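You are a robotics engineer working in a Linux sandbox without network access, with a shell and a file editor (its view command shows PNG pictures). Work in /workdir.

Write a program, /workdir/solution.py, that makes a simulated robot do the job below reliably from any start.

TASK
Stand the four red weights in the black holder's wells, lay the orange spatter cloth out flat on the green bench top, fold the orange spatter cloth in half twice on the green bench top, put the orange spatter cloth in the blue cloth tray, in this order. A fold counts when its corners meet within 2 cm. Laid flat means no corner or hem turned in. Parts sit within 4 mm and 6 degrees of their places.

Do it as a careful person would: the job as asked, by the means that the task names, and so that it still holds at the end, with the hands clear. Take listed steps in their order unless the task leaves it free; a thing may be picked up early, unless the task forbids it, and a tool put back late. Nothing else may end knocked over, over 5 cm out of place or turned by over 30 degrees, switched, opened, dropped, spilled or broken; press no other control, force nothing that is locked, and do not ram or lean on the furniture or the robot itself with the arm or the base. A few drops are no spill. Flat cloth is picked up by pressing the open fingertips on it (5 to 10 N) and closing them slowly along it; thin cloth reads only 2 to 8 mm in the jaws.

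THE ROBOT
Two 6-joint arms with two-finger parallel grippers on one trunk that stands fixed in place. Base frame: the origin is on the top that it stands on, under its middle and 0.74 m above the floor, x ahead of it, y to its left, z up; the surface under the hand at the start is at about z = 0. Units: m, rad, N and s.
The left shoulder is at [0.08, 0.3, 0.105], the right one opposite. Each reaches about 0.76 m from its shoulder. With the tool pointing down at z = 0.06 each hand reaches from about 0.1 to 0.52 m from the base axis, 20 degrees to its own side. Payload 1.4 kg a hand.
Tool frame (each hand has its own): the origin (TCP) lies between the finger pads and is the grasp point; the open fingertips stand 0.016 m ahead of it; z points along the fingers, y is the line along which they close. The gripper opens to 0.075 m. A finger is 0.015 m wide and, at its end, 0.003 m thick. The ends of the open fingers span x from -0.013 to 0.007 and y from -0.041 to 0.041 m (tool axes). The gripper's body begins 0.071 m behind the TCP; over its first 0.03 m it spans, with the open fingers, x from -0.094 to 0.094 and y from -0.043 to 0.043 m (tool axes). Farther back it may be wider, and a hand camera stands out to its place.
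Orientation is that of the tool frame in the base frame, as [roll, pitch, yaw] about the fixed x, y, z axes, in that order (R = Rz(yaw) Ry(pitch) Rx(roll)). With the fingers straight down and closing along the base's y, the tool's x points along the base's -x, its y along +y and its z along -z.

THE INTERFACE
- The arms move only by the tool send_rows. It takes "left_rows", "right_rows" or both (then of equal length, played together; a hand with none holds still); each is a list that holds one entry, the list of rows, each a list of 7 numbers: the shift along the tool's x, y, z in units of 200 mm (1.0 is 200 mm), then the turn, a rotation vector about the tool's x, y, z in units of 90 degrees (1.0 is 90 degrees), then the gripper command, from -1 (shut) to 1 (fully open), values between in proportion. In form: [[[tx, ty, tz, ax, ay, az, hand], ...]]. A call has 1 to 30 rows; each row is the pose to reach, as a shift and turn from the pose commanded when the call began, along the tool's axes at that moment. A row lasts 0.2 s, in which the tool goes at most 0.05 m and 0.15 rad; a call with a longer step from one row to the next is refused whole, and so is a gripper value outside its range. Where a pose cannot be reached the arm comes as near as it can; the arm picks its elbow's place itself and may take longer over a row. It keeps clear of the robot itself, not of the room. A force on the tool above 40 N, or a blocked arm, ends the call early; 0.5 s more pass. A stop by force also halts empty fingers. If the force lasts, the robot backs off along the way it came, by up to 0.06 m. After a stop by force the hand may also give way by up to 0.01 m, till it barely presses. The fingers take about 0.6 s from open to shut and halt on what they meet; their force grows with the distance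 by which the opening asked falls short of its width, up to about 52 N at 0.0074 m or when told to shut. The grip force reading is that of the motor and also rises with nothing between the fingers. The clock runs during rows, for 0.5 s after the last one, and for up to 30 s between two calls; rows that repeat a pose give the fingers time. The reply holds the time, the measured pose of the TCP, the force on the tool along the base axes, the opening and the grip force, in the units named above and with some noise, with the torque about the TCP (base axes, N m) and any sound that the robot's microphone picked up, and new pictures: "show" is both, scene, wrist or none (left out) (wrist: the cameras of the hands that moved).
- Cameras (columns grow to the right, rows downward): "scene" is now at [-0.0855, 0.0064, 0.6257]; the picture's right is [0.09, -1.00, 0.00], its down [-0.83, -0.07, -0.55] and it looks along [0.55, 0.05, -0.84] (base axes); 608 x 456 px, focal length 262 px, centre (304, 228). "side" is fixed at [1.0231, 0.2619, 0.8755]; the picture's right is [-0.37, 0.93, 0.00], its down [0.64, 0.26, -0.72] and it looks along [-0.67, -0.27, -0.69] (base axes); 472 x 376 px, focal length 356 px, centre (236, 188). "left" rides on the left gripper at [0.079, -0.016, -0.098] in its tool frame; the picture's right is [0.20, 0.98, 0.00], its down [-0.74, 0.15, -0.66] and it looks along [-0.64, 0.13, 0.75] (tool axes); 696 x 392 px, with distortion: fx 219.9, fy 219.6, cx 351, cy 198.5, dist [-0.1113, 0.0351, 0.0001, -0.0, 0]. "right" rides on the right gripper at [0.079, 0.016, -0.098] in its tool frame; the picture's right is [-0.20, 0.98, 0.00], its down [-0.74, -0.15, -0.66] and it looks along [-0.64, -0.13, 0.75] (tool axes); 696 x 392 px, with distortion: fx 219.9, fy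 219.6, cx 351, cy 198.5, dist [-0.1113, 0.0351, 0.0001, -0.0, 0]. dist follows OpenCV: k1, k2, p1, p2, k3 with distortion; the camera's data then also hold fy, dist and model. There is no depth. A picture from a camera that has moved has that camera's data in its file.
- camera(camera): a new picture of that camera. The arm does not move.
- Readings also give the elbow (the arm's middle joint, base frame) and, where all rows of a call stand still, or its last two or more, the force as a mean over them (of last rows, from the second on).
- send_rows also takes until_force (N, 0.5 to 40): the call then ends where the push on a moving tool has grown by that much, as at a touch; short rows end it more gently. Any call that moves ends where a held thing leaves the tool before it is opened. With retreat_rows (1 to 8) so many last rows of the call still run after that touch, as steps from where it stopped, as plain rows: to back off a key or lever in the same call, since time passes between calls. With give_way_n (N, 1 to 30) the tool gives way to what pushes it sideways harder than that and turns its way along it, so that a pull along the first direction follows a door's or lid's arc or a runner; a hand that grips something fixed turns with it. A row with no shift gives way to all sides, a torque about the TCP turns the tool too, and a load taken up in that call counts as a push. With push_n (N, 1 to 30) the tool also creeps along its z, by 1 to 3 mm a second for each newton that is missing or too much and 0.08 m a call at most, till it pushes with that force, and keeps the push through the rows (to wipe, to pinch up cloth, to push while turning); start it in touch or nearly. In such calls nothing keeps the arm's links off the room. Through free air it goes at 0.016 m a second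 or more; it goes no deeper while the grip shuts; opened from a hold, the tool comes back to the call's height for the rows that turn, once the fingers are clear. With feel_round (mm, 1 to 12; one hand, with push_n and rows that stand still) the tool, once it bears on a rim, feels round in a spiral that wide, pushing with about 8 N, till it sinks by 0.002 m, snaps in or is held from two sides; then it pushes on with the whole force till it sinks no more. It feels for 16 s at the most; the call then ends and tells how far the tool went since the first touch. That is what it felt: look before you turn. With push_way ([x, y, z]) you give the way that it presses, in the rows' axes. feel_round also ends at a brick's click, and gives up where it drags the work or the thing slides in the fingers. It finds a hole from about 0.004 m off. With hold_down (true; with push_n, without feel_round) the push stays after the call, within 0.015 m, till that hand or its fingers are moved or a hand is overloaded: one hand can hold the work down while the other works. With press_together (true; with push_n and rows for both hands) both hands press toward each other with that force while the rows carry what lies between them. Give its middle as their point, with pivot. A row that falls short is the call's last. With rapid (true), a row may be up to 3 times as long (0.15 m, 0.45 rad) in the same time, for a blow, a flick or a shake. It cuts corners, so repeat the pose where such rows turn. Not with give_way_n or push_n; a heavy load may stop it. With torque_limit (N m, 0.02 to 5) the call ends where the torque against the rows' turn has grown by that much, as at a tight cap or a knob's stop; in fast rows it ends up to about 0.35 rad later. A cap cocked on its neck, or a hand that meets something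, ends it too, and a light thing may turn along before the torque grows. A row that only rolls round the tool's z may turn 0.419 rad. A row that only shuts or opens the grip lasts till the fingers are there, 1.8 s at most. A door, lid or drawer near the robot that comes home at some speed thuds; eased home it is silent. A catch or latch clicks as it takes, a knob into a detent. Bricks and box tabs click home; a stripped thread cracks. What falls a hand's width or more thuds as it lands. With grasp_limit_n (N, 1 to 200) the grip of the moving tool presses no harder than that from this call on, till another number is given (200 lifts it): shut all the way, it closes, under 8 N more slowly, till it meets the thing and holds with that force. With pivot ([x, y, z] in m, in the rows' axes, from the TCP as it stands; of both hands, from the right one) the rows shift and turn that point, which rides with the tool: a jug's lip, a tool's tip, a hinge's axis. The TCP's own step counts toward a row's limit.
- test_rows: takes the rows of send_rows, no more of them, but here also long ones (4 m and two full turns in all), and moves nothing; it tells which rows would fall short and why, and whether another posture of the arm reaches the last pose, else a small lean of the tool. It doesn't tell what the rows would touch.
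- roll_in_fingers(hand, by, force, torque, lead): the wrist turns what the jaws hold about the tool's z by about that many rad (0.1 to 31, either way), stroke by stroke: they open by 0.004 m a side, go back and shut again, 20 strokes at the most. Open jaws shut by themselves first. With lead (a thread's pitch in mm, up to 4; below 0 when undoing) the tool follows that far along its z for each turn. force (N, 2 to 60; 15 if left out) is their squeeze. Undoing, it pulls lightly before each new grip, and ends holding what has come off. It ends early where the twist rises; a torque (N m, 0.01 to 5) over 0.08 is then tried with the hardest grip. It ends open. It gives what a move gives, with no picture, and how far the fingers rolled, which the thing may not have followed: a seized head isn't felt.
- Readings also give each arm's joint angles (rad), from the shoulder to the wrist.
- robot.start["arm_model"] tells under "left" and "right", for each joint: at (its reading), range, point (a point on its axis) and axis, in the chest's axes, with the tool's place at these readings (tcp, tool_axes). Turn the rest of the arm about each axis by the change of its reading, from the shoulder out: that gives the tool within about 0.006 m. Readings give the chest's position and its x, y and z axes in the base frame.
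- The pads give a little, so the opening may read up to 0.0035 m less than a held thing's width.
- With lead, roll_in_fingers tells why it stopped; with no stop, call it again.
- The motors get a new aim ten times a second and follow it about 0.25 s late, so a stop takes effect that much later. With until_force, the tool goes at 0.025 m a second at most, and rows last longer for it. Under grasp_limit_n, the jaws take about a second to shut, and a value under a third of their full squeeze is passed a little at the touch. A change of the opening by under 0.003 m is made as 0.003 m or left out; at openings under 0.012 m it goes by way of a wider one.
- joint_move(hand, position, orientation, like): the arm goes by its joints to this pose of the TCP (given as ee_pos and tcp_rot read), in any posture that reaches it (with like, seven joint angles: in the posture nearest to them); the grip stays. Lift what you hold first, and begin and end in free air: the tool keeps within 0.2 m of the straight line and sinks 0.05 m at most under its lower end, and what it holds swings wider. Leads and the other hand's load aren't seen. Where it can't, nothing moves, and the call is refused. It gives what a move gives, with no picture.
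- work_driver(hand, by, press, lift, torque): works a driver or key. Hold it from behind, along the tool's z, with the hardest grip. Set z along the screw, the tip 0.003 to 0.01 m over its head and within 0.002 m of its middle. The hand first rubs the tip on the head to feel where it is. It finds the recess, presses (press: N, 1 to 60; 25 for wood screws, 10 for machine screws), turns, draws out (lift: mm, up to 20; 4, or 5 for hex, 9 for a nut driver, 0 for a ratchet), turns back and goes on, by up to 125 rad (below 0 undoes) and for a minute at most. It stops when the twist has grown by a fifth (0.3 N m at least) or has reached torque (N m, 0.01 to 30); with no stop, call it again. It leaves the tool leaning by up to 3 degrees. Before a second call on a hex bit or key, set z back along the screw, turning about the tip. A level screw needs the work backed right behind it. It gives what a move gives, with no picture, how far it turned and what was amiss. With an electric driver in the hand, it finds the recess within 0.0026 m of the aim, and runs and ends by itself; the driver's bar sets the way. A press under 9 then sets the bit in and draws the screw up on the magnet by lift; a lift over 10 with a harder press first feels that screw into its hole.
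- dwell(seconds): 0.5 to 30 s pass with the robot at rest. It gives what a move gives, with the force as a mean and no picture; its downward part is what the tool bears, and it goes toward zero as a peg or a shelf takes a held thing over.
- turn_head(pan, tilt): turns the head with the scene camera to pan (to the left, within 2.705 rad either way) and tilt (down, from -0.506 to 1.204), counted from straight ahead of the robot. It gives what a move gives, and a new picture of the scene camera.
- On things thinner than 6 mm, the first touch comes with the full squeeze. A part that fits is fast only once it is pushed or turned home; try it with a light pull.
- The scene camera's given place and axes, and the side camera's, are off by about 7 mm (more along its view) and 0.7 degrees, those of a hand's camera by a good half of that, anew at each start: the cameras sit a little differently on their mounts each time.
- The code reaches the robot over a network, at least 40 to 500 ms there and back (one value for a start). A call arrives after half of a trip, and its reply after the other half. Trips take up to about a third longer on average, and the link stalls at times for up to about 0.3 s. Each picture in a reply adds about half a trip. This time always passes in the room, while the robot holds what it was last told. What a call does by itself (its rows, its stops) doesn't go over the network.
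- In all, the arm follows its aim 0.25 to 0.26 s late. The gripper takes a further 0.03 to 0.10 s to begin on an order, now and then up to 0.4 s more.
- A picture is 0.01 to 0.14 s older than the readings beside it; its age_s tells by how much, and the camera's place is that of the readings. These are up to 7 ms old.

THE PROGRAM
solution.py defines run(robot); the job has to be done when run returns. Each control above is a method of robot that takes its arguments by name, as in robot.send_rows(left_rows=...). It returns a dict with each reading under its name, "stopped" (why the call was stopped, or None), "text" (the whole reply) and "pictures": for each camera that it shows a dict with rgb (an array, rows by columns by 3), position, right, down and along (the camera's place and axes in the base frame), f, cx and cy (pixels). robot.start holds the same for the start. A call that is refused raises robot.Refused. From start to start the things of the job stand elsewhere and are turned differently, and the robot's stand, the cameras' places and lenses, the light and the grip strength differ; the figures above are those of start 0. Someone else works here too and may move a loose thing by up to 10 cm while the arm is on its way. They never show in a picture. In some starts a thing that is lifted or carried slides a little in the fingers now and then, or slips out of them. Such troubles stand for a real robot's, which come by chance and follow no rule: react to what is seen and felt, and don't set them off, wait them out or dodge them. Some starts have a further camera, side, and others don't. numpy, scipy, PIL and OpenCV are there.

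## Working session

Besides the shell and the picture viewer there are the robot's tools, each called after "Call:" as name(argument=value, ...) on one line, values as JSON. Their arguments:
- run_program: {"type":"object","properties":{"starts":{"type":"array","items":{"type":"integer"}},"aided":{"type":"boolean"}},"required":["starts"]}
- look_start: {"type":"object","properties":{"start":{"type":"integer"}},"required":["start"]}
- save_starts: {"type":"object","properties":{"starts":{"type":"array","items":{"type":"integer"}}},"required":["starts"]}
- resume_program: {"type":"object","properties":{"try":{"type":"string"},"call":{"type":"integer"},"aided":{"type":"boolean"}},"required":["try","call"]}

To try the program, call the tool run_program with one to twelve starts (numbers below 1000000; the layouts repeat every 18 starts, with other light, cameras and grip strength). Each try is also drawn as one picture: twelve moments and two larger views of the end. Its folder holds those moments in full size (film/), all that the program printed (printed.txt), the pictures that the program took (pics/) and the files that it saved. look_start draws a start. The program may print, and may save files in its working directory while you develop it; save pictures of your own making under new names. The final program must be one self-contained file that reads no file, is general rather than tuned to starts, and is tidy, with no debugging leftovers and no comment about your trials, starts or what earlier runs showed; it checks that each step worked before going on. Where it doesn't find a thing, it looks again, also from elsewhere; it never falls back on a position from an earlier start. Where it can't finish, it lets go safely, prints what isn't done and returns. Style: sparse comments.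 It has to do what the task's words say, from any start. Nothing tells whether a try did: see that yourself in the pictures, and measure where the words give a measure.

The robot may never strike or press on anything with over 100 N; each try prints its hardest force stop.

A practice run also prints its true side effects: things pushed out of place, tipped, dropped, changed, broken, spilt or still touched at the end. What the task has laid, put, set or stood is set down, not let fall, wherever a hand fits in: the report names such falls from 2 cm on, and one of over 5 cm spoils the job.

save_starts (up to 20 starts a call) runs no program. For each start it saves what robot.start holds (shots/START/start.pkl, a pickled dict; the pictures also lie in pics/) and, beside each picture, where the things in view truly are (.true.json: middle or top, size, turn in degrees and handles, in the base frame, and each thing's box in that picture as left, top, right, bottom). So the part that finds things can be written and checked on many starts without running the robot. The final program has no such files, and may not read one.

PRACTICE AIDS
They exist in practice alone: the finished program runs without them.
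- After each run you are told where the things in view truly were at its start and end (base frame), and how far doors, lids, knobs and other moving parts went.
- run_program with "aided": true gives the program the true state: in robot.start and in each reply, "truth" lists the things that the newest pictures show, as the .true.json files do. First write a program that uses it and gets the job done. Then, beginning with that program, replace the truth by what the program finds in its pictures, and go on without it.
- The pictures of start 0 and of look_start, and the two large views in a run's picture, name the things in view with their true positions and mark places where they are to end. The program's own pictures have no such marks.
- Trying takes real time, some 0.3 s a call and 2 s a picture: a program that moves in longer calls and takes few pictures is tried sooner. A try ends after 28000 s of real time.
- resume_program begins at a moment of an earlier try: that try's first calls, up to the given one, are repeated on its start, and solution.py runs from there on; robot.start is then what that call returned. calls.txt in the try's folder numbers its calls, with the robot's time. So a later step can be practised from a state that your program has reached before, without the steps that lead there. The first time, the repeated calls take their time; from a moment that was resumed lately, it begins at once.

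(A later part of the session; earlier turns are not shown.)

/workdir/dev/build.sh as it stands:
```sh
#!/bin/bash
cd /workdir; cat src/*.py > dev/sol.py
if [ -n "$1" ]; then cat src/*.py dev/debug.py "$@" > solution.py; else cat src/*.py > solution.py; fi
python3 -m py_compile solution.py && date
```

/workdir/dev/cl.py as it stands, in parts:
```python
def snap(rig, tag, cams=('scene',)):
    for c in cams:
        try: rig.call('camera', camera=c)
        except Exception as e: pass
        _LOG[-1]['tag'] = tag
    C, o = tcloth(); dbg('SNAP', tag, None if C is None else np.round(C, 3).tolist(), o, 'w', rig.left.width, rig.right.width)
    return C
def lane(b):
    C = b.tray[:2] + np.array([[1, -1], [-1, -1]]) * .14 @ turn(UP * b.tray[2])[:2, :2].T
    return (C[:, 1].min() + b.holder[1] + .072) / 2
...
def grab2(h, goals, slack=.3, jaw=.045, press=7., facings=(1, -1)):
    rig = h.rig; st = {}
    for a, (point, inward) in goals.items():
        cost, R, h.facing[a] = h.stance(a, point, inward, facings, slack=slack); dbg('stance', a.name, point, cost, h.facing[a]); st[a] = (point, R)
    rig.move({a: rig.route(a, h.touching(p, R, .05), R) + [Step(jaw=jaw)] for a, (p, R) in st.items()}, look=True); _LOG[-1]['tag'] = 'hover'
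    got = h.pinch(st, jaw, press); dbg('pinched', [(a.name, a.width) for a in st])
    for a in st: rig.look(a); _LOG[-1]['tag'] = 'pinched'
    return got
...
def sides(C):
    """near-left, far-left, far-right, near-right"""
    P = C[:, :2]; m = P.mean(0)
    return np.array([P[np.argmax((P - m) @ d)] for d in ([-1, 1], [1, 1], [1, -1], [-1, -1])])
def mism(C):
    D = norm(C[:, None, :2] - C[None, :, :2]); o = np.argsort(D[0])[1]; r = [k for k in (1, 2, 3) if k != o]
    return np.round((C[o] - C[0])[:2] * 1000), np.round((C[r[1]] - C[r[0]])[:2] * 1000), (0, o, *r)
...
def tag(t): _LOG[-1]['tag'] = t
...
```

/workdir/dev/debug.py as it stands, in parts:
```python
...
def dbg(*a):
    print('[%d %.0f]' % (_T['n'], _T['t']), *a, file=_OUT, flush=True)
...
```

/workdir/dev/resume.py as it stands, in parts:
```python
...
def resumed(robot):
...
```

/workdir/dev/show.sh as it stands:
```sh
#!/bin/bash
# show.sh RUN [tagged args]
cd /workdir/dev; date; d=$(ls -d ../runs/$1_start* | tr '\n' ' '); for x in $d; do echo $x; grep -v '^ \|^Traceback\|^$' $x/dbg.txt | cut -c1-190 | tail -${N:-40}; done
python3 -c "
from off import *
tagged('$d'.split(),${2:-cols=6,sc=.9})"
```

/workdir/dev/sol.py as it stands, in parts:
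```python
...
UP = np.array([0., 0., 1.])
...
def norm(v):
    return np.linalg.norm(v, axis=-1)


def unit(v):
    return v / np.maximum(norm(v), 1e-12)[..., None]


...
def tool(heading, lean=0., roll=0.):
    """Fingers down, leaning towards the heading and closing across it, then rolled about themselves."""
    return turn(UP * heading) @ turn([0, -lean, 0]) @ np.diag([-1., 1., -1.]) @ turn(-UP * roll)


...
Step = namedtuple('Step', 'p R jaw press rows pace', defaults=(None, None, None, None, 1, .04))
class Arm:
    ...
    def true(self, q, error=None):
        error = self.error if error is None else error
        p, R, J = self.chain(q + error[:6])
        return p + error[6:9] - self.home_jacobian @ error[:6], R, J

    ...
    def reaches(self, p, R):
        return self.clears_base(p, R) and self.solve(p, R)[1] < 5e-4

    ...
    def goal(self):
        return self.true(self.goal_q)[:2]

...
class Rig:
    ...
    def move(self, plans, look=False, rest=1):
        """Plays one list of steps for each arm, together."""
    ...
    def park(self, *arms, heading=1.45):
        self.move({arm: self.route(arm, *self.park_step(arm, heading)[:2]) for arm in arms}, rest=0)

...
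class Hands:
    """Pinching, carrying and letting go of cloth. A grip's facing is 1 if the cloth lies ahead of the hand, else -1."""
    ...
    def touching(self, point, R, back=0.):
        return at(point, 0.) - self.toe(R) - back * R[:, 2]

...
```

```bash
cd /workdir && cat src/4_weights.py dev/off.py dev/e_c3.py dev/e_c4.py; ls runs
```

```text
# ---------------------------------------------------------------- weights

CARRY_HEIGHT = .031


class Weights:
    """Stands the weights in the wells, one at a time, guided by the hand's camera."""

    def __init__(self, rig, bench):
        self.rig, self.bench, self.arm = rig, bench, bench.holder_arm
        self.seated = set()
        self.foot = self.lean = None

    def stand_all(self):
        rig = self.rig
        for _ in range(18):
            rig.park(*rig.arms)
            found = self.find(self.bench.survey(), 20)
            wells = self.bench.wells
            self.seated = {k for k in self.seated if any(norm(xy - wells[k]) < .02 for xy in found)}
            if len(self.seated) == 4:
                return
            try:
                loose = self.loose(found) or self.search()
                if loose:
                    self.fetch(min(loose, key=lambda xy: norm(xy - self.bench.holder[:2])), found)
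            except Stopped:
                rig.recover(self.arm)
        raise Unfinished('not all weights stand in the wells')

    def find(self, view, least):
        found = []
        for blob in view.blobs('red', least):
            high, low = (np.median(view.on_level(blob, z), 0) for z in (.02, .01))
            if norm(low - self.bench.holder[:2]) < .6:
                found.append(high if self.on_holder(high) else low)
        return found

    def on_holder(self, xy):
        holder = self.bench.holder
        return np.abs((xy - holder[:2]) @ turn(UP * holder[2])[:2, :2]).max() < HOLDER.top[0] / 2 + .008

    def loose(self, found):
        return [xy for xy in found if all(norm(xy - self.bench.wells[k]) > .02 for k in self.seated)]

    def search(self):
        arm = self.arm
        for heading in (-.5, 0., .5, 1.):
            heading *= -arm.side
            step = at(arm.base + .36 * towards(heading), .15), tool(heading, .3)
            loose = self.loose(self.find(self.rig.go(arm, *self.rig.route(arm, *step), look=True), 60))
            if loose:
                return loose
        return []

    def hand_at(self, xy, z, back=0.):
        R = tool(self.arm.heading(xy), self.lean)
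        return at(xy, z) - back * R[:, 2], R

    def holding_at(self, xy, z):
        R = tool(self.arm.heading(xy), self.lean)
        return at(xy, z) - R @ self.foot, R

    def fetch(self, xy, found):
        rig, arm = self.rig, self.arm
        for attempt in range(4):
            self.lean = arm.least_lean([at(xy + .01 * unit(xy - arm.base), z) for z in (.03, .09)], start=.07)
            if self.lean is None:
                raise Unfinished('a weight is out of reach')
            steps = rig.route(arm, *self.hand_at(xy, KNOB_HEIGHT, .055))
            view = rig.go(arm, *steps[-1 if attempt else 0:], Step(jaw=.052), look=True)
            near = self.loose(self.find(view, 120))
            if not near:
                return
            xy, aimed = min(near, key=lambda other: norm(other - xy)), xy
            if norm(xy - aimed) < .015:
                break
        else:
            return
        wells = self.bench.wells
        if self.on_holder(xy):
            if not self.check(view, norm(wells - xy).argmin()) and self.grip(at(xy, WELL_FLOOR + .006)):
                self.set_aside()
            return
        xy = fit_outlines(lambda x: [(view, disc_outline(at(x, 0), view.place))], xy, .006, (5, 3), search=10)[0]
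        others = [other for other in found + near if norm(other - xy) > .03]
        rest = np.mean(self.loose(others) + [xy], 0)
        k = max(set(range(4)) - self.seated, key=lambda k: norm(wells[k] - rest))
        if self.grip(at(xy, 0)):
            self.carry(wells[k], others)
            self.seat(k)

    def grip(self, foot):
        rig, arm = self.rig, self.arm
        z = foot[2] + KNOB_HEIGHT
        aim, R = self.hand_at(foot[:2], z)
        for _ in range(2):
            rig.go(arm, Step(aim - .025 * R[:, 2], R), Step(aim, pace=.01), rest=2)
            miss = at(foot, z) - arm.pose[0]
            if norm(miss) < .0035:
                break
            aim = aim + miss
        rig.go(arm, Step(jaw=.02, rows=3), Step(jaw=0., rows=3))
        p, R = arm.pose
        self.foot = R.T @ (foot - p) * [1, 0, 1]
        if abs(arm.width - KNOB_WIDTH) > .005:
            self.release()
            return False
        return True

    def carry(self, goal, others):
        """Goes round the other things, low over the bench, and over them only if there is no way round."""
        arm, view = self.arm, self.bench.view
        start = arm.pose[0][:2]
        cloth = np.argwhere(view.masks['orange'][::3, ::3])[:, ::-1] * 3.
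        things = np.vstack([view.on_level(cloth, .02), np.reshape(others, (-1, 2))])
        things = things[norm(things - start) < .5]
        wanted = min(.044, norm(things - start).min(initial=1.) - .002)
        grid = np.mgrid[-.2:.21:.02, -.2:.21:.02].reshape(2, -1).T + (start + goal) / 2
        paths = [[goal]] + [[via, goal] for via in grid[np.argsort(norm(grid - start) + norm(grid - goal))]]
        for path in paths:
            if all(gap_to_path(things, a, b) > wanted and gap_to_path(arm.base[None], a, b) > .18
                   and arm.reaches(*self.holding_at(b, CARRY_HEIGHT)) for a, b in zip([start] + path, path)):
                z = CARRY_HEIGHT
                break
        else:
            path, z = [goal], .062
        self.rig.go(arm, Step(arm.goal[0] + UP * (z - (arm.goal[0] + arm.goal[1] @ self.foot)[2]), pace=.015),
                    *(Step(*self.holding_at(xy, z), pace=.025) for xy in path))
        if arm.width < KNOB_WIDTH / 2:
            raise Stopped('the weight slipped out')

    def set_aside(self):
        rig, arm = self.rig, self.arm
        chart = Chart(self.bench.view)
        spots = np.array([arm.base + reach * towards(heading)
                          for reach in (.24, .3, .36, .42) for heading in np.arange(-1.1, 1.15, .1)])
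        spot = spots[np.argmax(np.minimum(chart.room(chart['green'] > .5, spots), .06) - .05 * norm(spots - arm.pose[0][:2]))]
        self.carry(spot, self.bench.wells[list(self.seated)])
        rig.go(arm, Step(*self.holding_at(spot, 0.), press=7., pace=.008), rest=3)
        self.release()

    def release(self):
        p, R = self.arm.goal
        return self.rig.go(self.arm, Step(press=0., rows=2), Step(jaw=.045, rows=4), Step(p + .015 * UP, pace=.01),
                           Step(p + .015 * UP - .03 * R[:, 2]), look=True)

    def holder_in(self, view):
        """The wells' floors as this picture shows them."""
        guess = np.r_[self.bench.holder, 0.]
        x, count = fit_outlines(lambda x: [(view, box_outline(HOLDER, x[:3], view.place, x[3]))], guess,
                                np.array([.004, .004, .015, .002]), (8, 4, 2))
        x = x if count[0] >= 12 else guess
        return np.c_[wells_of(x), np.full(4, x[3] + WELL_FLOOR)]

    def offset(self, view, k):
        """From the held weight's foot to the floor of its well."""
        well = self.holder_in(view)[k]
        p, R = view.hand
        foot, count = fit_outlines(lambda x: [(view, disc_outline(x, view.place))], p + R @ self.foot, .0015, (5, 3, 2),
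                                   search=16)
        if count[0] >= 10:
            self.foot = R.T @ (foot - p)
        return well - (p + R @ self.foot)

    def seat(self, k):
        """Each correction comes down the same way again, so that the joints' friction repeats itself."""
        rig, arm = self.rig, self.arm
        depth = HOLDER.height - WELL_FLOOR
        aim, R = self.holding_at(self.bench.wells[k], HOLDER.height + .006)
        swing = at(.006 * across(unit(aim[:2] - arm.base)), .02)
        for attempt in range(10):
            view = rig.go(arm, Step(aim + swing, R, press=0.), Step(aim + .012 * UP, pace=.005), Step(aim, pace=.005),
                          rest=2, look=True)
            offset = self.offset(view, k)
            aim = aim + offset + (depth + .005) * UP
            if norm(offset[:2]) > .0011 + .0002 * attempt or offset[2] > -depth - .0015:
                continue
            floor = arm.pose[0][2] + offset[2]
            rig.go(arm, Step(arm.goal[0] + at(offset[:2] / 2, offset[2]), pace=.005), rest=2)
            if arm.pose[0][2] > floor + depth / 2:
                round_ = [Step(arm.goal[0] + at(radius * towards(angle), 0))
                          for radius in (.003, .005) for angle in np.arange(6) * np.pi / 3]
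                rig.go(arm, *round_, Step(arm.goal[0]))
            if arm.pose[0][2] < floor + depth / 2:
                self.check(self.release(), k)
                return
        self.set_aside()

    def check(self, view, k):
        well = self.holder_in(view)[k]
        xy, count = fit_outlines(lambda x: [(view, disc_outline(at(x, well[2]), view.place, sunk=True))],
                                 well[:2], .004, (5, 3))
        if count[0] >= 12 and norm(xy - well[:2]) < .0035:
            self.seated.add(k)
        return k in self.seated
from sol import *
import sol,pickle,glob,os,sys
np.set_printoptions(suppress=True,linewidth=200,precision=4)
class Log:
    def __init__(s,d):
        L=pickle.load(open(d+'/log.pkl','rb')); s.start=L['start']; s.log=L['log']
        class R: start=L['start']
        s.holder,s.tray=L.get('holder'),L.get('tray')
        s.rig=Rig(R)
    def pics(s,name):
        return [i for i,e in enumerate(s.log) if name in e['reply'].get('pictures',{})]
    def view(s,i,name,raw=False):
        e=s.log[i]
        if name in('scene','side'):
            v=View(e['reply']['pictures'][name]); return v if raw or name=='side' else v.corrected(e['scene_error'])
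        a=getattr(s.rig,name); a.q=e['arms'][name]['q']
        if not raw:
            for k in('error','lens_place','lens_turn'): setattr(a,k,e['arms'][name][k])
        return View(e['reply']['pictures'][name],a)
    def truth(s,word,i=None):
        T=s.start['truth'] if i is None else s.log[i]['reply'].get('truth',[])
        return [t for t in T if word in t['name']]
def draw(v,outs,sc=1,flip=None):
    im=cv2.resize(v.rgb,None,fx=sc,fy=sc,interpolation=cv2.INTER_CUBIC) if sc!=1 else v.rgb.copy()
    for o in outs:
        for u in v.project(o if isinstance(o,np.ndarray) else o[1]):
            if np.abs(u).max()<5000: cv2.circle(im,tuple(np.round((u+.5)*sc-.5).astype(int)),1,(255,255,0),-1)
    return im[::-1,::-1].copy() if (hasattr(v,'q') if flip is None else flip) else im
def sheet(ims,cols,name='a',sc=1):
    if sc!=1: ims=[cv2.resize(i,None,fx=sc,fy=sc,interpolation=cv2.INTER_AREA) for i in ims]
    H=max(i.shape[0] for i in ims);W=max(i.shape[1] for i in ims)
    M=np.zeros(((len(ims)+cols-1)//cols*H,cols*W,3),np.uint8)
    for k,i in enumerate(ims): M[k//cols*H:k//cols*H+i.shape[0],k%cols*W:k%cols*W+i.shape[1]]=i
    cv2.imwrite(f'/workdir/view/{name}.png',M[:,:,::-1])
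def label(im,t):
    im=np.ascontiguousarray(im); cv2.putText(im,str(t),(4,16),0,.55,(255,255,0),1,cv2.LINE_AA); return im
def tagged(dirs,crop=None,cams=None,tags=None,sc=1,name='a',cols=None):
    rows=[]
    for d in dirs:
        L=Log(d); row=[]
        for i,e in enumerate(L.log):
            if 'tag' not in e or (tags and not any(e['tag'].startswith(t) for t in tags)): continue
            for cam in e['reply'].get('pictures',{}):
                if cams and cam not in cams: continue
                v=L.view(i,cam); im=v.rgb.copy()
                T=[t for t in e['reply'].get('truth',[]) if 'spatter' in t['name']]
                im=np.clip(im*(120/max(np.median(im[...,1]),60)),0,255).astype(np.uint8)
                P=v.project(np.array(T[0]['own_corners'])) if T else []
                if cam in('left','right'): im=im[::-1,::-1].copy(); P=np.array(im.shape[1::-1])-1-P if len(P) else P; box=(180,90,520,392)
                elif cam=='scene': box=(134,60,474,362)
                else:
                    u=v.project(np.array([.36,0,.15])).astype(int); x=np.clip(u[0]-135,0,im.shape[1]-270); y=np.clip(u[1]-120,0,im.shape[0]-240); box=(x,y,x+270,y+240)
                k=340*sc/(box[2]-box[0]); im=cv2.resize(im[box[1]:box[3],box[0]:box[2]],None,fx=k,fy=k,interpolation=cv2.INTER_CUBIC if k>=1 else cv2.INTER_AREA)
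                for j,p in enumerate(P):
                    if np.abs(p).max()<3000:
                        q=((p-box[:2]+.5)*k).astype(int); cv2.circle(im,tuple(q),1,(255,255,255),-1); cv2.putText(im,str(j),tuple(q+[3,-3]),0,.4,(255,255,255),1)
                row.append(label(im,d.split('start')[-1]+' '+e['tag']))
        rows.append(row)
    n=cols or max(map(len,rows))
    sheet([im for r in rows for im in r+[np.zeros((2,2,3),np.uint8)]*(-len(r)%n)],n,name)
def corner_goals(P, Q, centre, depth=.025):
    out = []
    for c in (P, Q):
        d = unit(centre - c); out.append((c + depth * d, d))
    return out
@guarded
def run(robot):
    rig, b = resumed(robot); h = Hands(rig); A, B = rig.arms; mid = lane(b); dbg('mid', mid)
    for a in rig.arms: rig.anchor(a, *a.goal)
    C = snap(rig, 'start'); Q = sides(C); l, r = Q[1], Q[2]; e = unit(r - l); n = -across(e)
    gl, gr = corner_goals(l, r, (l + r) / 2 + n * norm(l - r) / 2)
    grab2(h, {A: gl, B: gr}, slack=.45, facings=(-1,))
    span = norm(gl[0] - gr[0]) - .005
    def both(x, z, n=4, body=-.7): return {a: blend(h, a, np.array([x, mid + a.side * span / 2, z]), -a.side * (np.pi / 2 - body), n) for a in rig.arms}
    h.carry(both(.42, .25)); h.carry(both(.3, .44), rest=3)
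    snap(rig, 'hang', ('scene', 'side'))
    h.carry(both(.33, .38, 2)); h.carry(both(.62, .07, 6), pace=.03); h.carry(both(.67, .04, 2), pace=.02)
    snap(rig, 'laid', ('scene', 'side'))
    rig.move({a: [Step(jaw=.05, rows=4), Step(a.goal[0] + [-.02, 0, .06])] for a in rig.arms})
    rig.park(*rig.arms)
    C = snap(rig, 'over', ('scene', 'side')); Q = sides(C); l, r = Q[0], Q[3]; e = unit(r - l); n = across(e)
    dbg('sides', norm(C - np.roll(C, 1, 0)))
    gl, gr = corner_goals(l, r, (l + r) / 2 + n * norm(l - r) / 2)
    grab2(h, {A: gl, B: gr}, slack=.45, facings=(1,))
    span = norm(gl[0] - gr[0])
    h.carry(both(.2, .03, body=.5), pace=.02)
    put(h, {a: (np.array([.185, mid + a.side * span / 2]), towards(-a.side * np.pi / 4)) for a in rig.arms})
    rig.park(*rig.arms)
    C = snap(rig, 'flat', ('scene', 'side')); dbg('sides', norm(C - np.roll(C, 1, 0)))
@guarded
def run(robot):
    rig, b = resumed(robot); h = Hands(rig); A, B = rig.arms; mid = lane(b); dbg('mid', mid)
    C = snap(rig, 'over'); Q = sides(C); l, r = Q[0], Q[3]; e = unit(r - l); n = across(e); m = (l + r) / 2
    h.slide({a: (m + .03 * n - a.side * .12 * e, np.array([.165 + .03, mid + a.side * .12])) for a in rig.arms})
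    rig.park(*rig.arms)
    C = snap(rig, 'flat', ('scene', 'side')); dbg('sides', norm(C - np.roll(C, 1, 0)))
    Q = sides(C); l, r = (Q[0] + Q[1]) / 2, (Q[2] + Q[3]) / 2; e = unit(r - l)
    grab2(h, {A: (l + .016 * e, e), B: (r - .016 * e, -e)}, slack=0., jaw=.035, facings=(1,))
    span = norm(r - l) - .032
    def both(x, z, n=4): return {a: blend(h, a, np.array([x, mid + a.side * span / 2, z]), -a.side * np.pi / 2, n) for a in rig.arms}
    h.carry(both(.42, .24), pace=.03); h.carry(both(.47, .24, 2), rest=2)
    snap(rig, 'doubled', ('side',))
    h.carry(both(.23, .04), pace=.025)
    snap(rig, 'laid', ('scene', 'left', 'right'))
    put(h, {a: (np.array([.215, mid + a.side * span / 2]), towards(-a.side * np.pi / 2)) for a in rig.arms}, press=0., jaw=.02)
    rig.park(*rig.arms); C = snap(rig, 'fold1', ('scene', 'side')); dbg(mism(C))
002_start5
003_start0
004_start0
005_start0
005_start4
005_start7
005_start9
006_start0
006_start1
006_start10
006_start14
006_start17
006_start3
006_start5
006_start7
007_start1
007_start10
007_start3
007_start7
008_start10
008_start13
008_start3
008_start7
009_start0
009_start12
009_start16
009_start9
010_start0
010_start11
010_start16
010_start6
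011_start16
012_start16
013_start16
014_start16
015_start16
016_start16
017_start16
018_start16
```

```bash
cd /workdir && cat dev/truths.py; python3 - <<'E'
import json,glob,numpy as np
for s in range(18):
    T={}
    for f in glob.glob(f'shots/{s}/pics/*.true.json'):
        J=json.load(open(f)); J=J if isinstance(J,list) else J.get('things',J)
        for t in J: T[t['name']]=t
    tr=[t for n,t in T.items() if 'tray' in n][0]; b=[t for n,t in T.items() if 'bench' in n][0]
    c=np.array(tr.get('middle',tr.get('top')))[:2]; yaw=np.radians(tr['turn'] if 'turn' in tr else tr.get('turn_deg',0))
    Rm=np.array([[np.cos(yaw),-np.sin(yaw)],[np.sin(yaw),np.cos(yaw)]])
    K=c+np.array([[1,1],[1,-1],[-1,-1],[-1,1]])*.105@Rm.T
    d=np.sort(np.linalg.norm(K-[.06,-.3],axis=1)); dl=np.sort(np.linalg.norm(K-[.06,.3],axis=1))
    print(s,c.round(3),round(np.degrees(yaw)),'from right',np.linalg.norm(c-[.06,-.3]).round(2),d.round(2),'left',dl.round(2),'bench',np.round(b['top'][:2],3),b.get('size'))
print(tr)
E
```

```text
import json,glob
for i in range(18):
    th={}
    for f in glob.glob(f'shots/{i}/pics/*.true.json'):
        for t in json.load(open(f))['things']:
            t.pop('box',None)
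            th[json.dumps(t)]=t
    print('==',i)
    print(' W',[t['centre'][:2] for t in th.values() if 'weight' in t['name']], {tuple(t['size']) for t in th.values() if 'weight' in t['name']})
    for t in th.values():
        if 'weight' not in t['name'] and t['name']!='cloth tray':
            t.pop('corners',None)
            print('  ',t)
0 [0.287 0.364] 0 from right 0.7 [0.57 0.65 0.78 0.84] left [0.13 0.21 0.33 0.37] bench [0.235 0.   ] [1.38, 0.72]
1 [0.263 0.353] 0 from right 0.68 [0.56 0.63 0.76 0.82] left [0.11 0.19 0.31 0.35] bench [0.235 0.05 ] [1.38, 0.72]
2 [0.286 0.501] 0 from right 0.83 [0.71 0.77 0.91 0.96] left [0.15 0.33 0.34 0.45] bench [0.235 0.05 ] [1.38, 0.72]
3 [0.323 0.399] 0 from right 0.75 [0.61 0.7  0.82 0.88] left [0.16 0.26 0.37 0.42] bench [0.185 0.   ] [1.38, 0.72]
4 [0.325 0.366] 0 from right 0.72 [0.58 0.67 0.79 0.86] left [0.16 0.23 0.37 0.41] bench [0.235 0.   ] [1.38, 0.72]
5 [0.339 0.357] 0 from right 0.71 [0.58 0.67 0.78 0.85] left [0.18 0.24 0.39 0.42] bench [ 0.235 -0.05 ] [1.38, 0.72]
6 [0.274 0.555] 0 from right 0.88 [0.76 0.82 0.97 1.01] left [0.19 0.35 0.38 0.48] bench [0.235 0.25 ] [1.38, 0.72]
7 [0.32  0.396] 0 from right 0.74 [0.61 0.69 0.82 0.88] left [0.16 0.25 0.37 0.42] bench [0.235 0.05 ] [1.38, 0.72]
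8 [0.377 0.435] 0 from right 0.8 [0.66 0.76 0.87 0.94] left [0.21 0.32 0.42 0.49] bench [0.235 0.05 ] [1.38, 0.72]
9 [0.351 0.439] 0 from right 0.79 [0.66 0.75 0.86 0.93] left [0.19 0.31 0.4  0.47] bench [0.235 0.05 ] [1.38, 0.72]
10 [0.293 0.488] 0 from right 0.82 [0.69 0.76 0.9  0.95] left [0.15 0.32 0.35 0.45] bench [0.235 0.05 ] [1.38, 0.72]
11 [0.357 0.269] 0 from right 0.64 [0.5  0.61 0.7  0.78] left [0.21 0.24 0.41 0.42] bench [0.185 0.   ] [1.38, 0.72]
12 [0.334 0.397] 0 from right 0.75 [0.62 0.7  0.82 0.89] left [0.17 0.26 0.38 0.43] bench [0.235 0.05 ] [1.38, 0.72]
13 [0.295 0.495] 0 from right 0.83 [0.7  0.77 0.91 0.96] left [0.16 0.33 0.35 0.45] bench [0.235 0.05 ] [1.38, 0.72]
14 [0.33  0.337] 0 from right 0.69 [0.56 0.65 0.76 0.83] left [0.18 0.22 0.38 0.4 ] bench [ 0.235 -0.05 ] [1.38, 0.72]
15 [0.36  0.459] 0 from right 0.82 [0.68 0.77 0.89 0.95] left [0.2  0.33 0.41 0.48] bench [0.235 0.05 ] [1.38, 0.72]
16 [0.318 0.458] 0 from right 0.8 [0.67 0.75 0.88 0.94] left [0.16 0.3  0.37 0.45] bench [0.235 0.05 ] [1.38, 0.72]
17 [0.389 0.381] 0 from right 0.76 [0.62 0.72 0.82 0.9 ] left [0.23 0.29 0.43 0.47] bench [0.235 0.05 ] [1.38, 0.72]
{'name': 'cloth tray', 'top': [0.389, 0.381, 0.004], 'size': [0.272, 0.272], 'yaw': 62.0}
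```

```bash
cd /workdir && N=3 dev/show.sh 016 "cols=5,sc=1.1"
```

```text
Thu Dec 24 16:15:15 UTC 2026
../runs/016_start16
[179 421] SNAP fold1 [[0.41, -0.171, 0.003], [0.32, -0.167, 0.001], [0.334, 0.238, 0.001], [0.402, 0.235, 0.002]] 0.5 w 0.0199 0.0199
[179 421] (array([-90.,   4.]), array([68., -3.]), (0, np.int64(1), 2, 3))
[179 421] real 167
```

View /workdir/view/a.png

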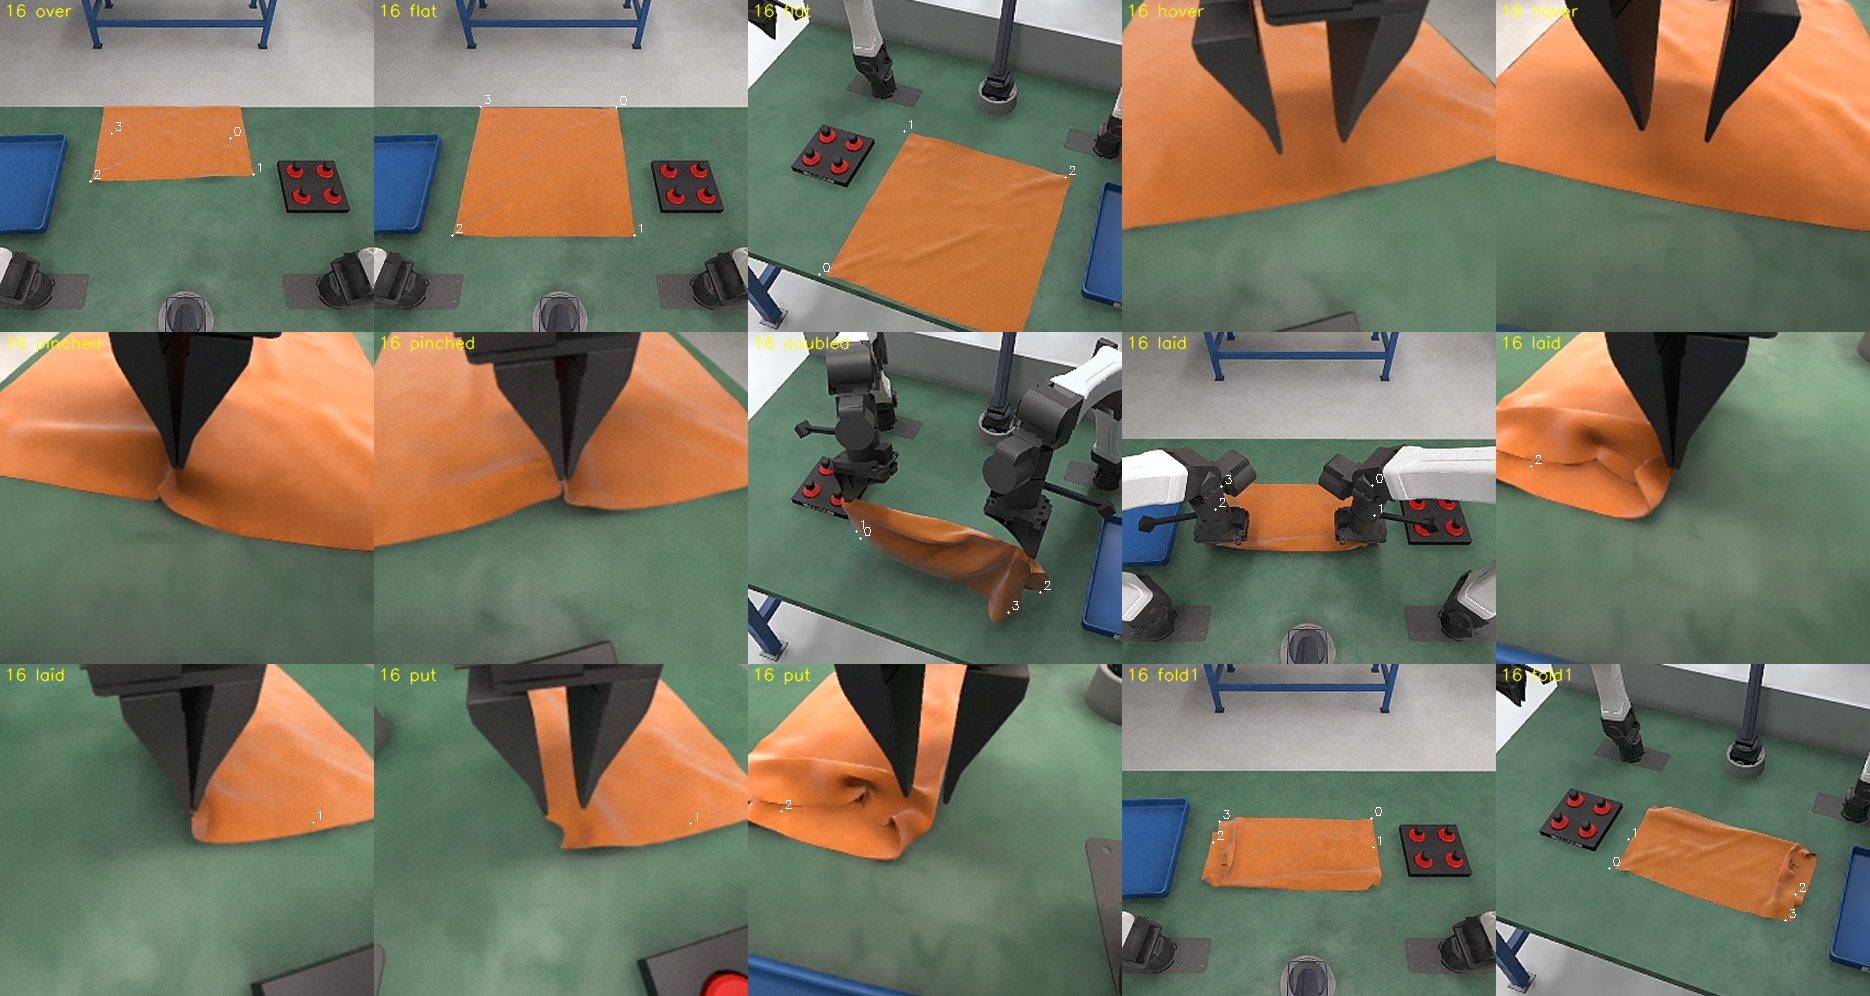

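```bash
cd /workdir && cat > dev/e_c6.py <<'E'
def sideways(a, p, lean):
    for l in np.arange(lean, 1.5, .05):
        R = tool(0., l, -a.side * np.pi / 2)
        if a.reaches(p, R): return R
    dbg('NOREACH', a.name, p); return R
@guarded
def run(robot):
    rig, b = resumed(robot); h = Hands(rig); A, B = rig.arms; mid = lane(b); dbg('mid', mid)
    C = snap(rig, 'flat'); Q = sides(C); l, r = (Q[0] + Q[1]) / 2, (Q[2] + Q[3]) / 2; e = unit(r - l); D = .018
    grab2(h, {A: (l + D * e, e), B: (r - D * e, -e)}, slack=0., jaw=.04, facings=(1,))
    span = norm(r - l) - 2 * D + .012; y = (l[1] + r[1]) / 2
    def to(x, z, lean=0., pace=.03, rest=1):
        P = {a: np.array([x, y + a.side * span / 2, z]) for a in rig.arms}
        rig.move({a: [Step(p, sideways(a, p, lean), press=0., pace=pace)] for a, p in P.items()}, rest=rest)
    to(.39, .12, pace=.02); snap(rig, 'lift', ('side',))
    to(.42, .27, .3, rest=3); snap(rig, 'doubled', ('side', 'scene'))
    to(.52, .27, .5, rest=0); to(.63, .25, .7, rest=0); to(.635, .12, .7, rest=3); snap(rig, 'beyond', ('side',))
    to(.57, .05, .7, pace=.02, rest=0); to(.48, .035, .7, pace=.02); snap(rig, 'drag', ('side',))
    to(.34, .025, .7, pace=.02, rest=0); to(.32, .016, .7, pace=.01); snap(rig, 'laid', ('side', 'left', 'right'))
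    rig.move({a: [Step(jaw=.02, rows=4), Step(a.goal[0] - .03 * a.goal[1][:, 2], pace=.01), Step(a.goal[0] - .03 * a.goal[1][:, 2] + .04 * UP)] for a in rig.arms}, look=True); tag('put')
    rig.park(*rig.arms); C = snap(rig, 'fold1', ('scene', 'side')); dbg(mism(C))
E
python3 dev/resume.py 016_start16 160 dev/cl.py dev/e_c6.py
```

```text
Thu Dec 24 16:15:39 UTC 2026
```

Call:
resume_program(try="016_start16", call=160, aided=true)

```text
start 16: the program ran to its end; ended at 435 s after 31 calls; force stops 0; side effects: none; picture: runs/019_start16/film.png
truly, at the start (base frame, m): red cloth weight middle [0.436, -0.221, 0.023], turned 67.0 degrees; red cloth weight middle [0.447, -0.362, 0.023], turned 47.0 degrees; red cloth weight middle [0.516, -0.195, 0.023], turned -90.0 degrees; red cloth weight middle [0.505, -0.441, 0.023], turned 49.0 degrees; orange spatter cloth middle [0.265, 0.1, 0.022], its own corners [[0.245, -0.031, 0.001], [0.344, 0.072, 0.002], [0.155, 0.233, 0.001], [0.251, -0.006, 0.033]], 19% lying open; green bench top top [0.235, 0.05, 0.0], turned 90.0 degrees; cloth tray top [0.318, 0.458, 0.004], turned 92.0 degrees; blue cloth tray middle [0.318, 0.458, 0.015], turned 92.0 degrees
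truly, at the end (base frame, m): red cloth weight middle [0.272, -0.274, 0.028], turned 73.0 degrees; red cloth weight middle [0.273, -0.346, 0.028], turned 44.0 degrees; red cloth weight middle [0.346, -0.273, 0.028], turned -97.0 degrees; red cloth weight middle [0.345, -0.347, 0.028], turned 57.0 degrees; orange spatter cloth middle [0.416, 0.033, 0.003], its own corners [[0.529, -0.171, 0.001], [0.5, -0.174, 0.001], [0.501, 0.243, 0.001], [0.516, 0.242, 0.003]], 51% lying open; green bench top top [0.235, 0.05, 0.0], turned 90.0 degrees; cloth tray top [0.318, 0.458, 0.004], turned 92.0 degrees; blue cloth tray middle [0.318, 0.458, 0.015], turned 92.0 degrees
```

```bash
cd /workdir && dev/show.sh 019 "cols=5,sc=1.1"
```

```text
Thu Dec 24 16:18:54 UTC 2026
../runs/019_start16
[161 0] mid 0.03672539213484282
[162 0] SNAP flat [[0.592, -0.172, 0.001], [0.179, -0.169, 0.005], [0.18, 0.241, 0.002], [0.596, 0.237, 0.002]] 0.98 w 0.0749 0.0749
[162 0] stance left [0.3879 0.221 ] 0.07717761888925684 1
[162 0] stance right [ 0.3856 -0.1525] 0.05819194281905028 1
[167 406] pinched [('left', 0.0024), ('right', 0.0024)]
[171 408] SNAP lift [[0.549, -0.164, 0.001], [0.262, -0.17, 0.005], [0.257, 0.239, 0.002], [0.535, 0.244, 0.001]] 0.66 w 0.0024 0.0024
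[174 410] SNAP doubled [[0.426, -0.169, 0.047], [0.401, -0.168, 0.076], [0.38, 0.243, 0.082], [0.457, 0.227, 0.062]] 0.11 w 0.0024 0.0021
[176 413] SHORT right goal [ 0.6299 -0.1585  0.2499] is [ 0.6252 -0.1552  0.2354]
[178 416] SNAP beyond [[0.598, -0.167, -0.096], [0.594, -0.167, -0.067], [0.608, 0.243, -0.074], [0.663, 0.23, -0.093]] 0.11 w 0.0021 0.0021
[181 420] SNAP drag [[0.609, -0.17, -0.075], [0.603, -0.174, -0.047], [0.611, 0.242, -0.052], [0.616, 0.24, -0.065]] 0.34 w 0.0021 0.0021
[186 423] SNAP laid [[0.529, -0.171, 0.001], [0.5, -0.174, 0.001], [0.501, 0.243, 0.001], [0.516, 0.242, 0.002]] 0.5 w 0.0024 0.0021
[191 435] SNAP fold1 [[0.529, -0.171, 0.001], [0.5, -0.174, 0.001], [0.501, 0.243, 0.001], [0.516, 0.242, 0.003]] 0.51 w 0.0203 0.0203
[191 435] (array([-29.,  -3.]), array([15., -1.]), (0, np.int64(1), 2, 3))
[191 435] real 144
```

View /workdir/view/a.png

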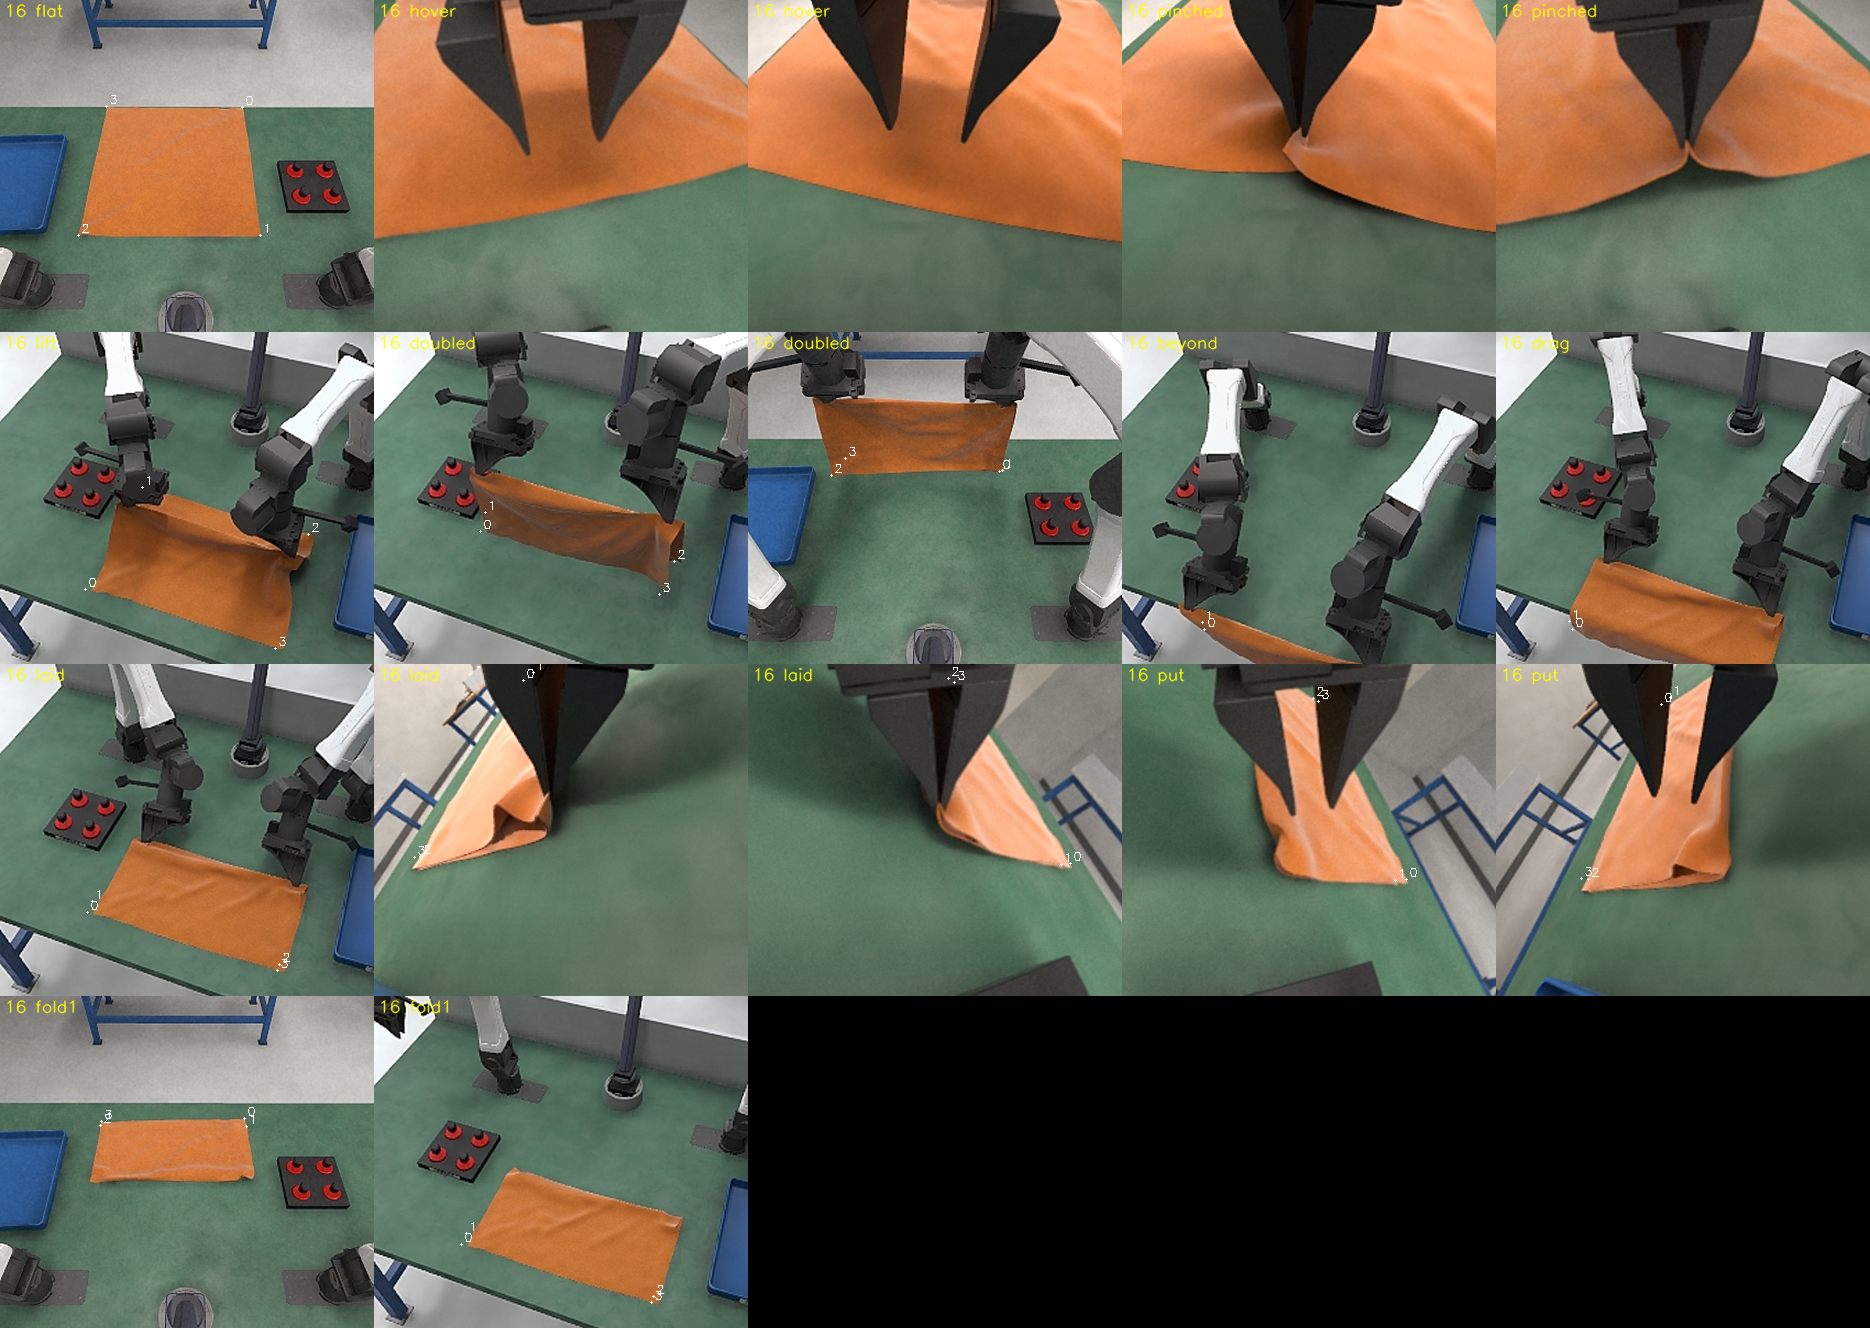

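```bash
cd /workdir && cat > dev/e_c7.py <<'E'
@guarded
def run(robot):
    rig, b = resumed(robot); h = Hands(rig); A, B = rig.arms
    X = np.array([1., 0]); Y = np.array([0, 1.])
    def test(goals, press, jaw=.04):
        grab2(h, goals, slack=0., jaw=jaw, press=press)
        st = {a: a.goal for a in goals}
        rig.move({a: [Step(p + .04 * UP, pace=.02)] for a, (p, R) in st.items()}, look=True); tag('up')
        snap(rig, 'up', ('side',))
        rig.move({a: [Step(h.touching(goals[a][0], R), pace=.012), Step(press=press, rows=2), Step(jaw=jaw + .01, rows=8), Step(press=0.), Step(p + .03 * UP)] for a, (p, R) in st.items()})
    test({A: (np.array([.485, .14]), -X), B: (np.array([.492, -.07]), -X)}, 7.)
    test({A: (np.array([.34, .14]), X), B: (np.array([.34, -.07]), X)}, 7.)
    test({A: (np.array([.42, .215]), -Y), B: (np.array([.42, -.15]), Y)}, 13.)
    rig.park(*rig.arms); snap(rig, 'end', ('scene',))
E
python3 dev/resume.py 019_start16 191 dev/cl.py dev/e_c7.py
```

```text
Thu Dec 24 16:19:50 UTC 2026
```

Call:
resume_program(try="019_start16", call=191, aided=true)

```text
start 16: the program ran to its end; ended at 517 s after 32 calls; force stops 0; side effects: none; picture: runs/020_start16/film.png
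truly, at the start (base frame, m): red cloth weight middle [0.436, -0.221, 0.023], turned 67.0 degrees; red cloth weight middle [0.447, -0.362, 0.023], turned 47.0 degrees; red cloth weight middle [0.516, -0.195, 0.023], turned -90.0 degrees; red cloth weight middle [0.505, -0.441, 0.023], turned 49.0 degrees; orange spatter cloth middle [0.265, 0.1, 0.022], its own corners [[0.245, -0.031, 0.001], [0.344, 0.072, 0.002], [0.155, 0.233, 0.001], [0.251, -0.006, 0.033]], 19% lying open; green bench top top [0.235, 0.05, 0.0], turned 90.0 degrees; cloth tray top [0.318, 0.458, 0.004], turned 92.0 degrees; blue cloth tray middle [0.318, 0.458, 0.015], turned 92.0 degrees
truly, at the end (base frame, m): red cloth weight middle [0.272, -0.274, 0.028], turned 73.0 degrees; red cloth weight middle [0.273, -0.346, 0.028], turned 44.0 degrees; red cloth weight middle [0.346, -0.273, 0.028], turned -97.0 degrees; red cloth weight middle [0.345, -0.347, 0.028], turned 57.0 degrees; orange spatter cloth middle [0.421, 0.031, 0.006], its own corners [[0.531, -0.163, 0.001], [0.514, -0.163, 0.001], [0.489, 0.248, 0.003], [0.522, 0.14, 0.003]], 46% lying open; green bench top top [0.235, 0.05, 0.0], turned 90.0 degrees; cloth tray top [0.318, 0.458, 0.004], turned 92.0 degrees; blue cloth tray middle [0.318, 0.458, 0.015], turned 92.0 degrees
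```

```bash
cd /workdir && dev/show.sh 020 "cols=7,sc=.82"
```

```text
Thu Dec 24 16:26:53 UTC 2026
../runs/020_start16
[192 0] stance left [0.485 0.14 ] 0.06640967510574722 -1
[192 0] stance right [ 0.492 -0.07 ] 0.07172628074924324 -1
[195 448] SHORT right goal [ 0.4974 -0.07    0.0166] is [ 0.4973 -0.0571  0.0227]
[196 449] pinched [('left', 0.0018), ('right', 0.0018)]
[200 451] SNAP up [[0.548, -0.11, 0.001], [0.508, -0.162, 0.001], [0.513, 0.23, 0.001], [0.535, 0.118, 0.001]] 0.44 w 0.0018 0.0018
[201 461] stance left [0.34 0.14] 0.01316805596231422 1
[201 461] stance right [ 0.34 -0.07] 0.022716259286290133 1
[204 470] STOPPED stopped in row 5 (right hand): the held thing left the tool; the commanded pose is now the measured one
[206 473] pinched [('left', 0.0021), ('right', 0.0035)]
[210 474] SNAP up [[0.53, -0.164, 0.001], [0.479, -0.184, 0.001], [0.482, 0.225, 0.001], [0.515, 0.118, 0.002]] 0.41 w 0.0021 0.0035
[211 484] stance left [0.42  0.215] 0.0770267761493266 1
[211 484] stance right [ 0.42 -0.15] 0.06154756289395291 1
[215 502] pinched [('left', 0.0021), ('right', 0.0024)]
[219 504] SNAP up [[0.515, -0.167, 0.003], [0.513, -0.16, 0.001], [0.434, 0.243, 0.01], [0.496, 0.151, 0.001]] 0.35 w 0.0021 0.0024
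[223 516] SNAP end [[0.531, -0.163, 0.001], [0.514, -0.163, 0.001], [0.489, 0.248, 0.003], [0.522, 0.14, 0.003]] 0.46 w 0.0497 0.0504
[223 516] real 265
```

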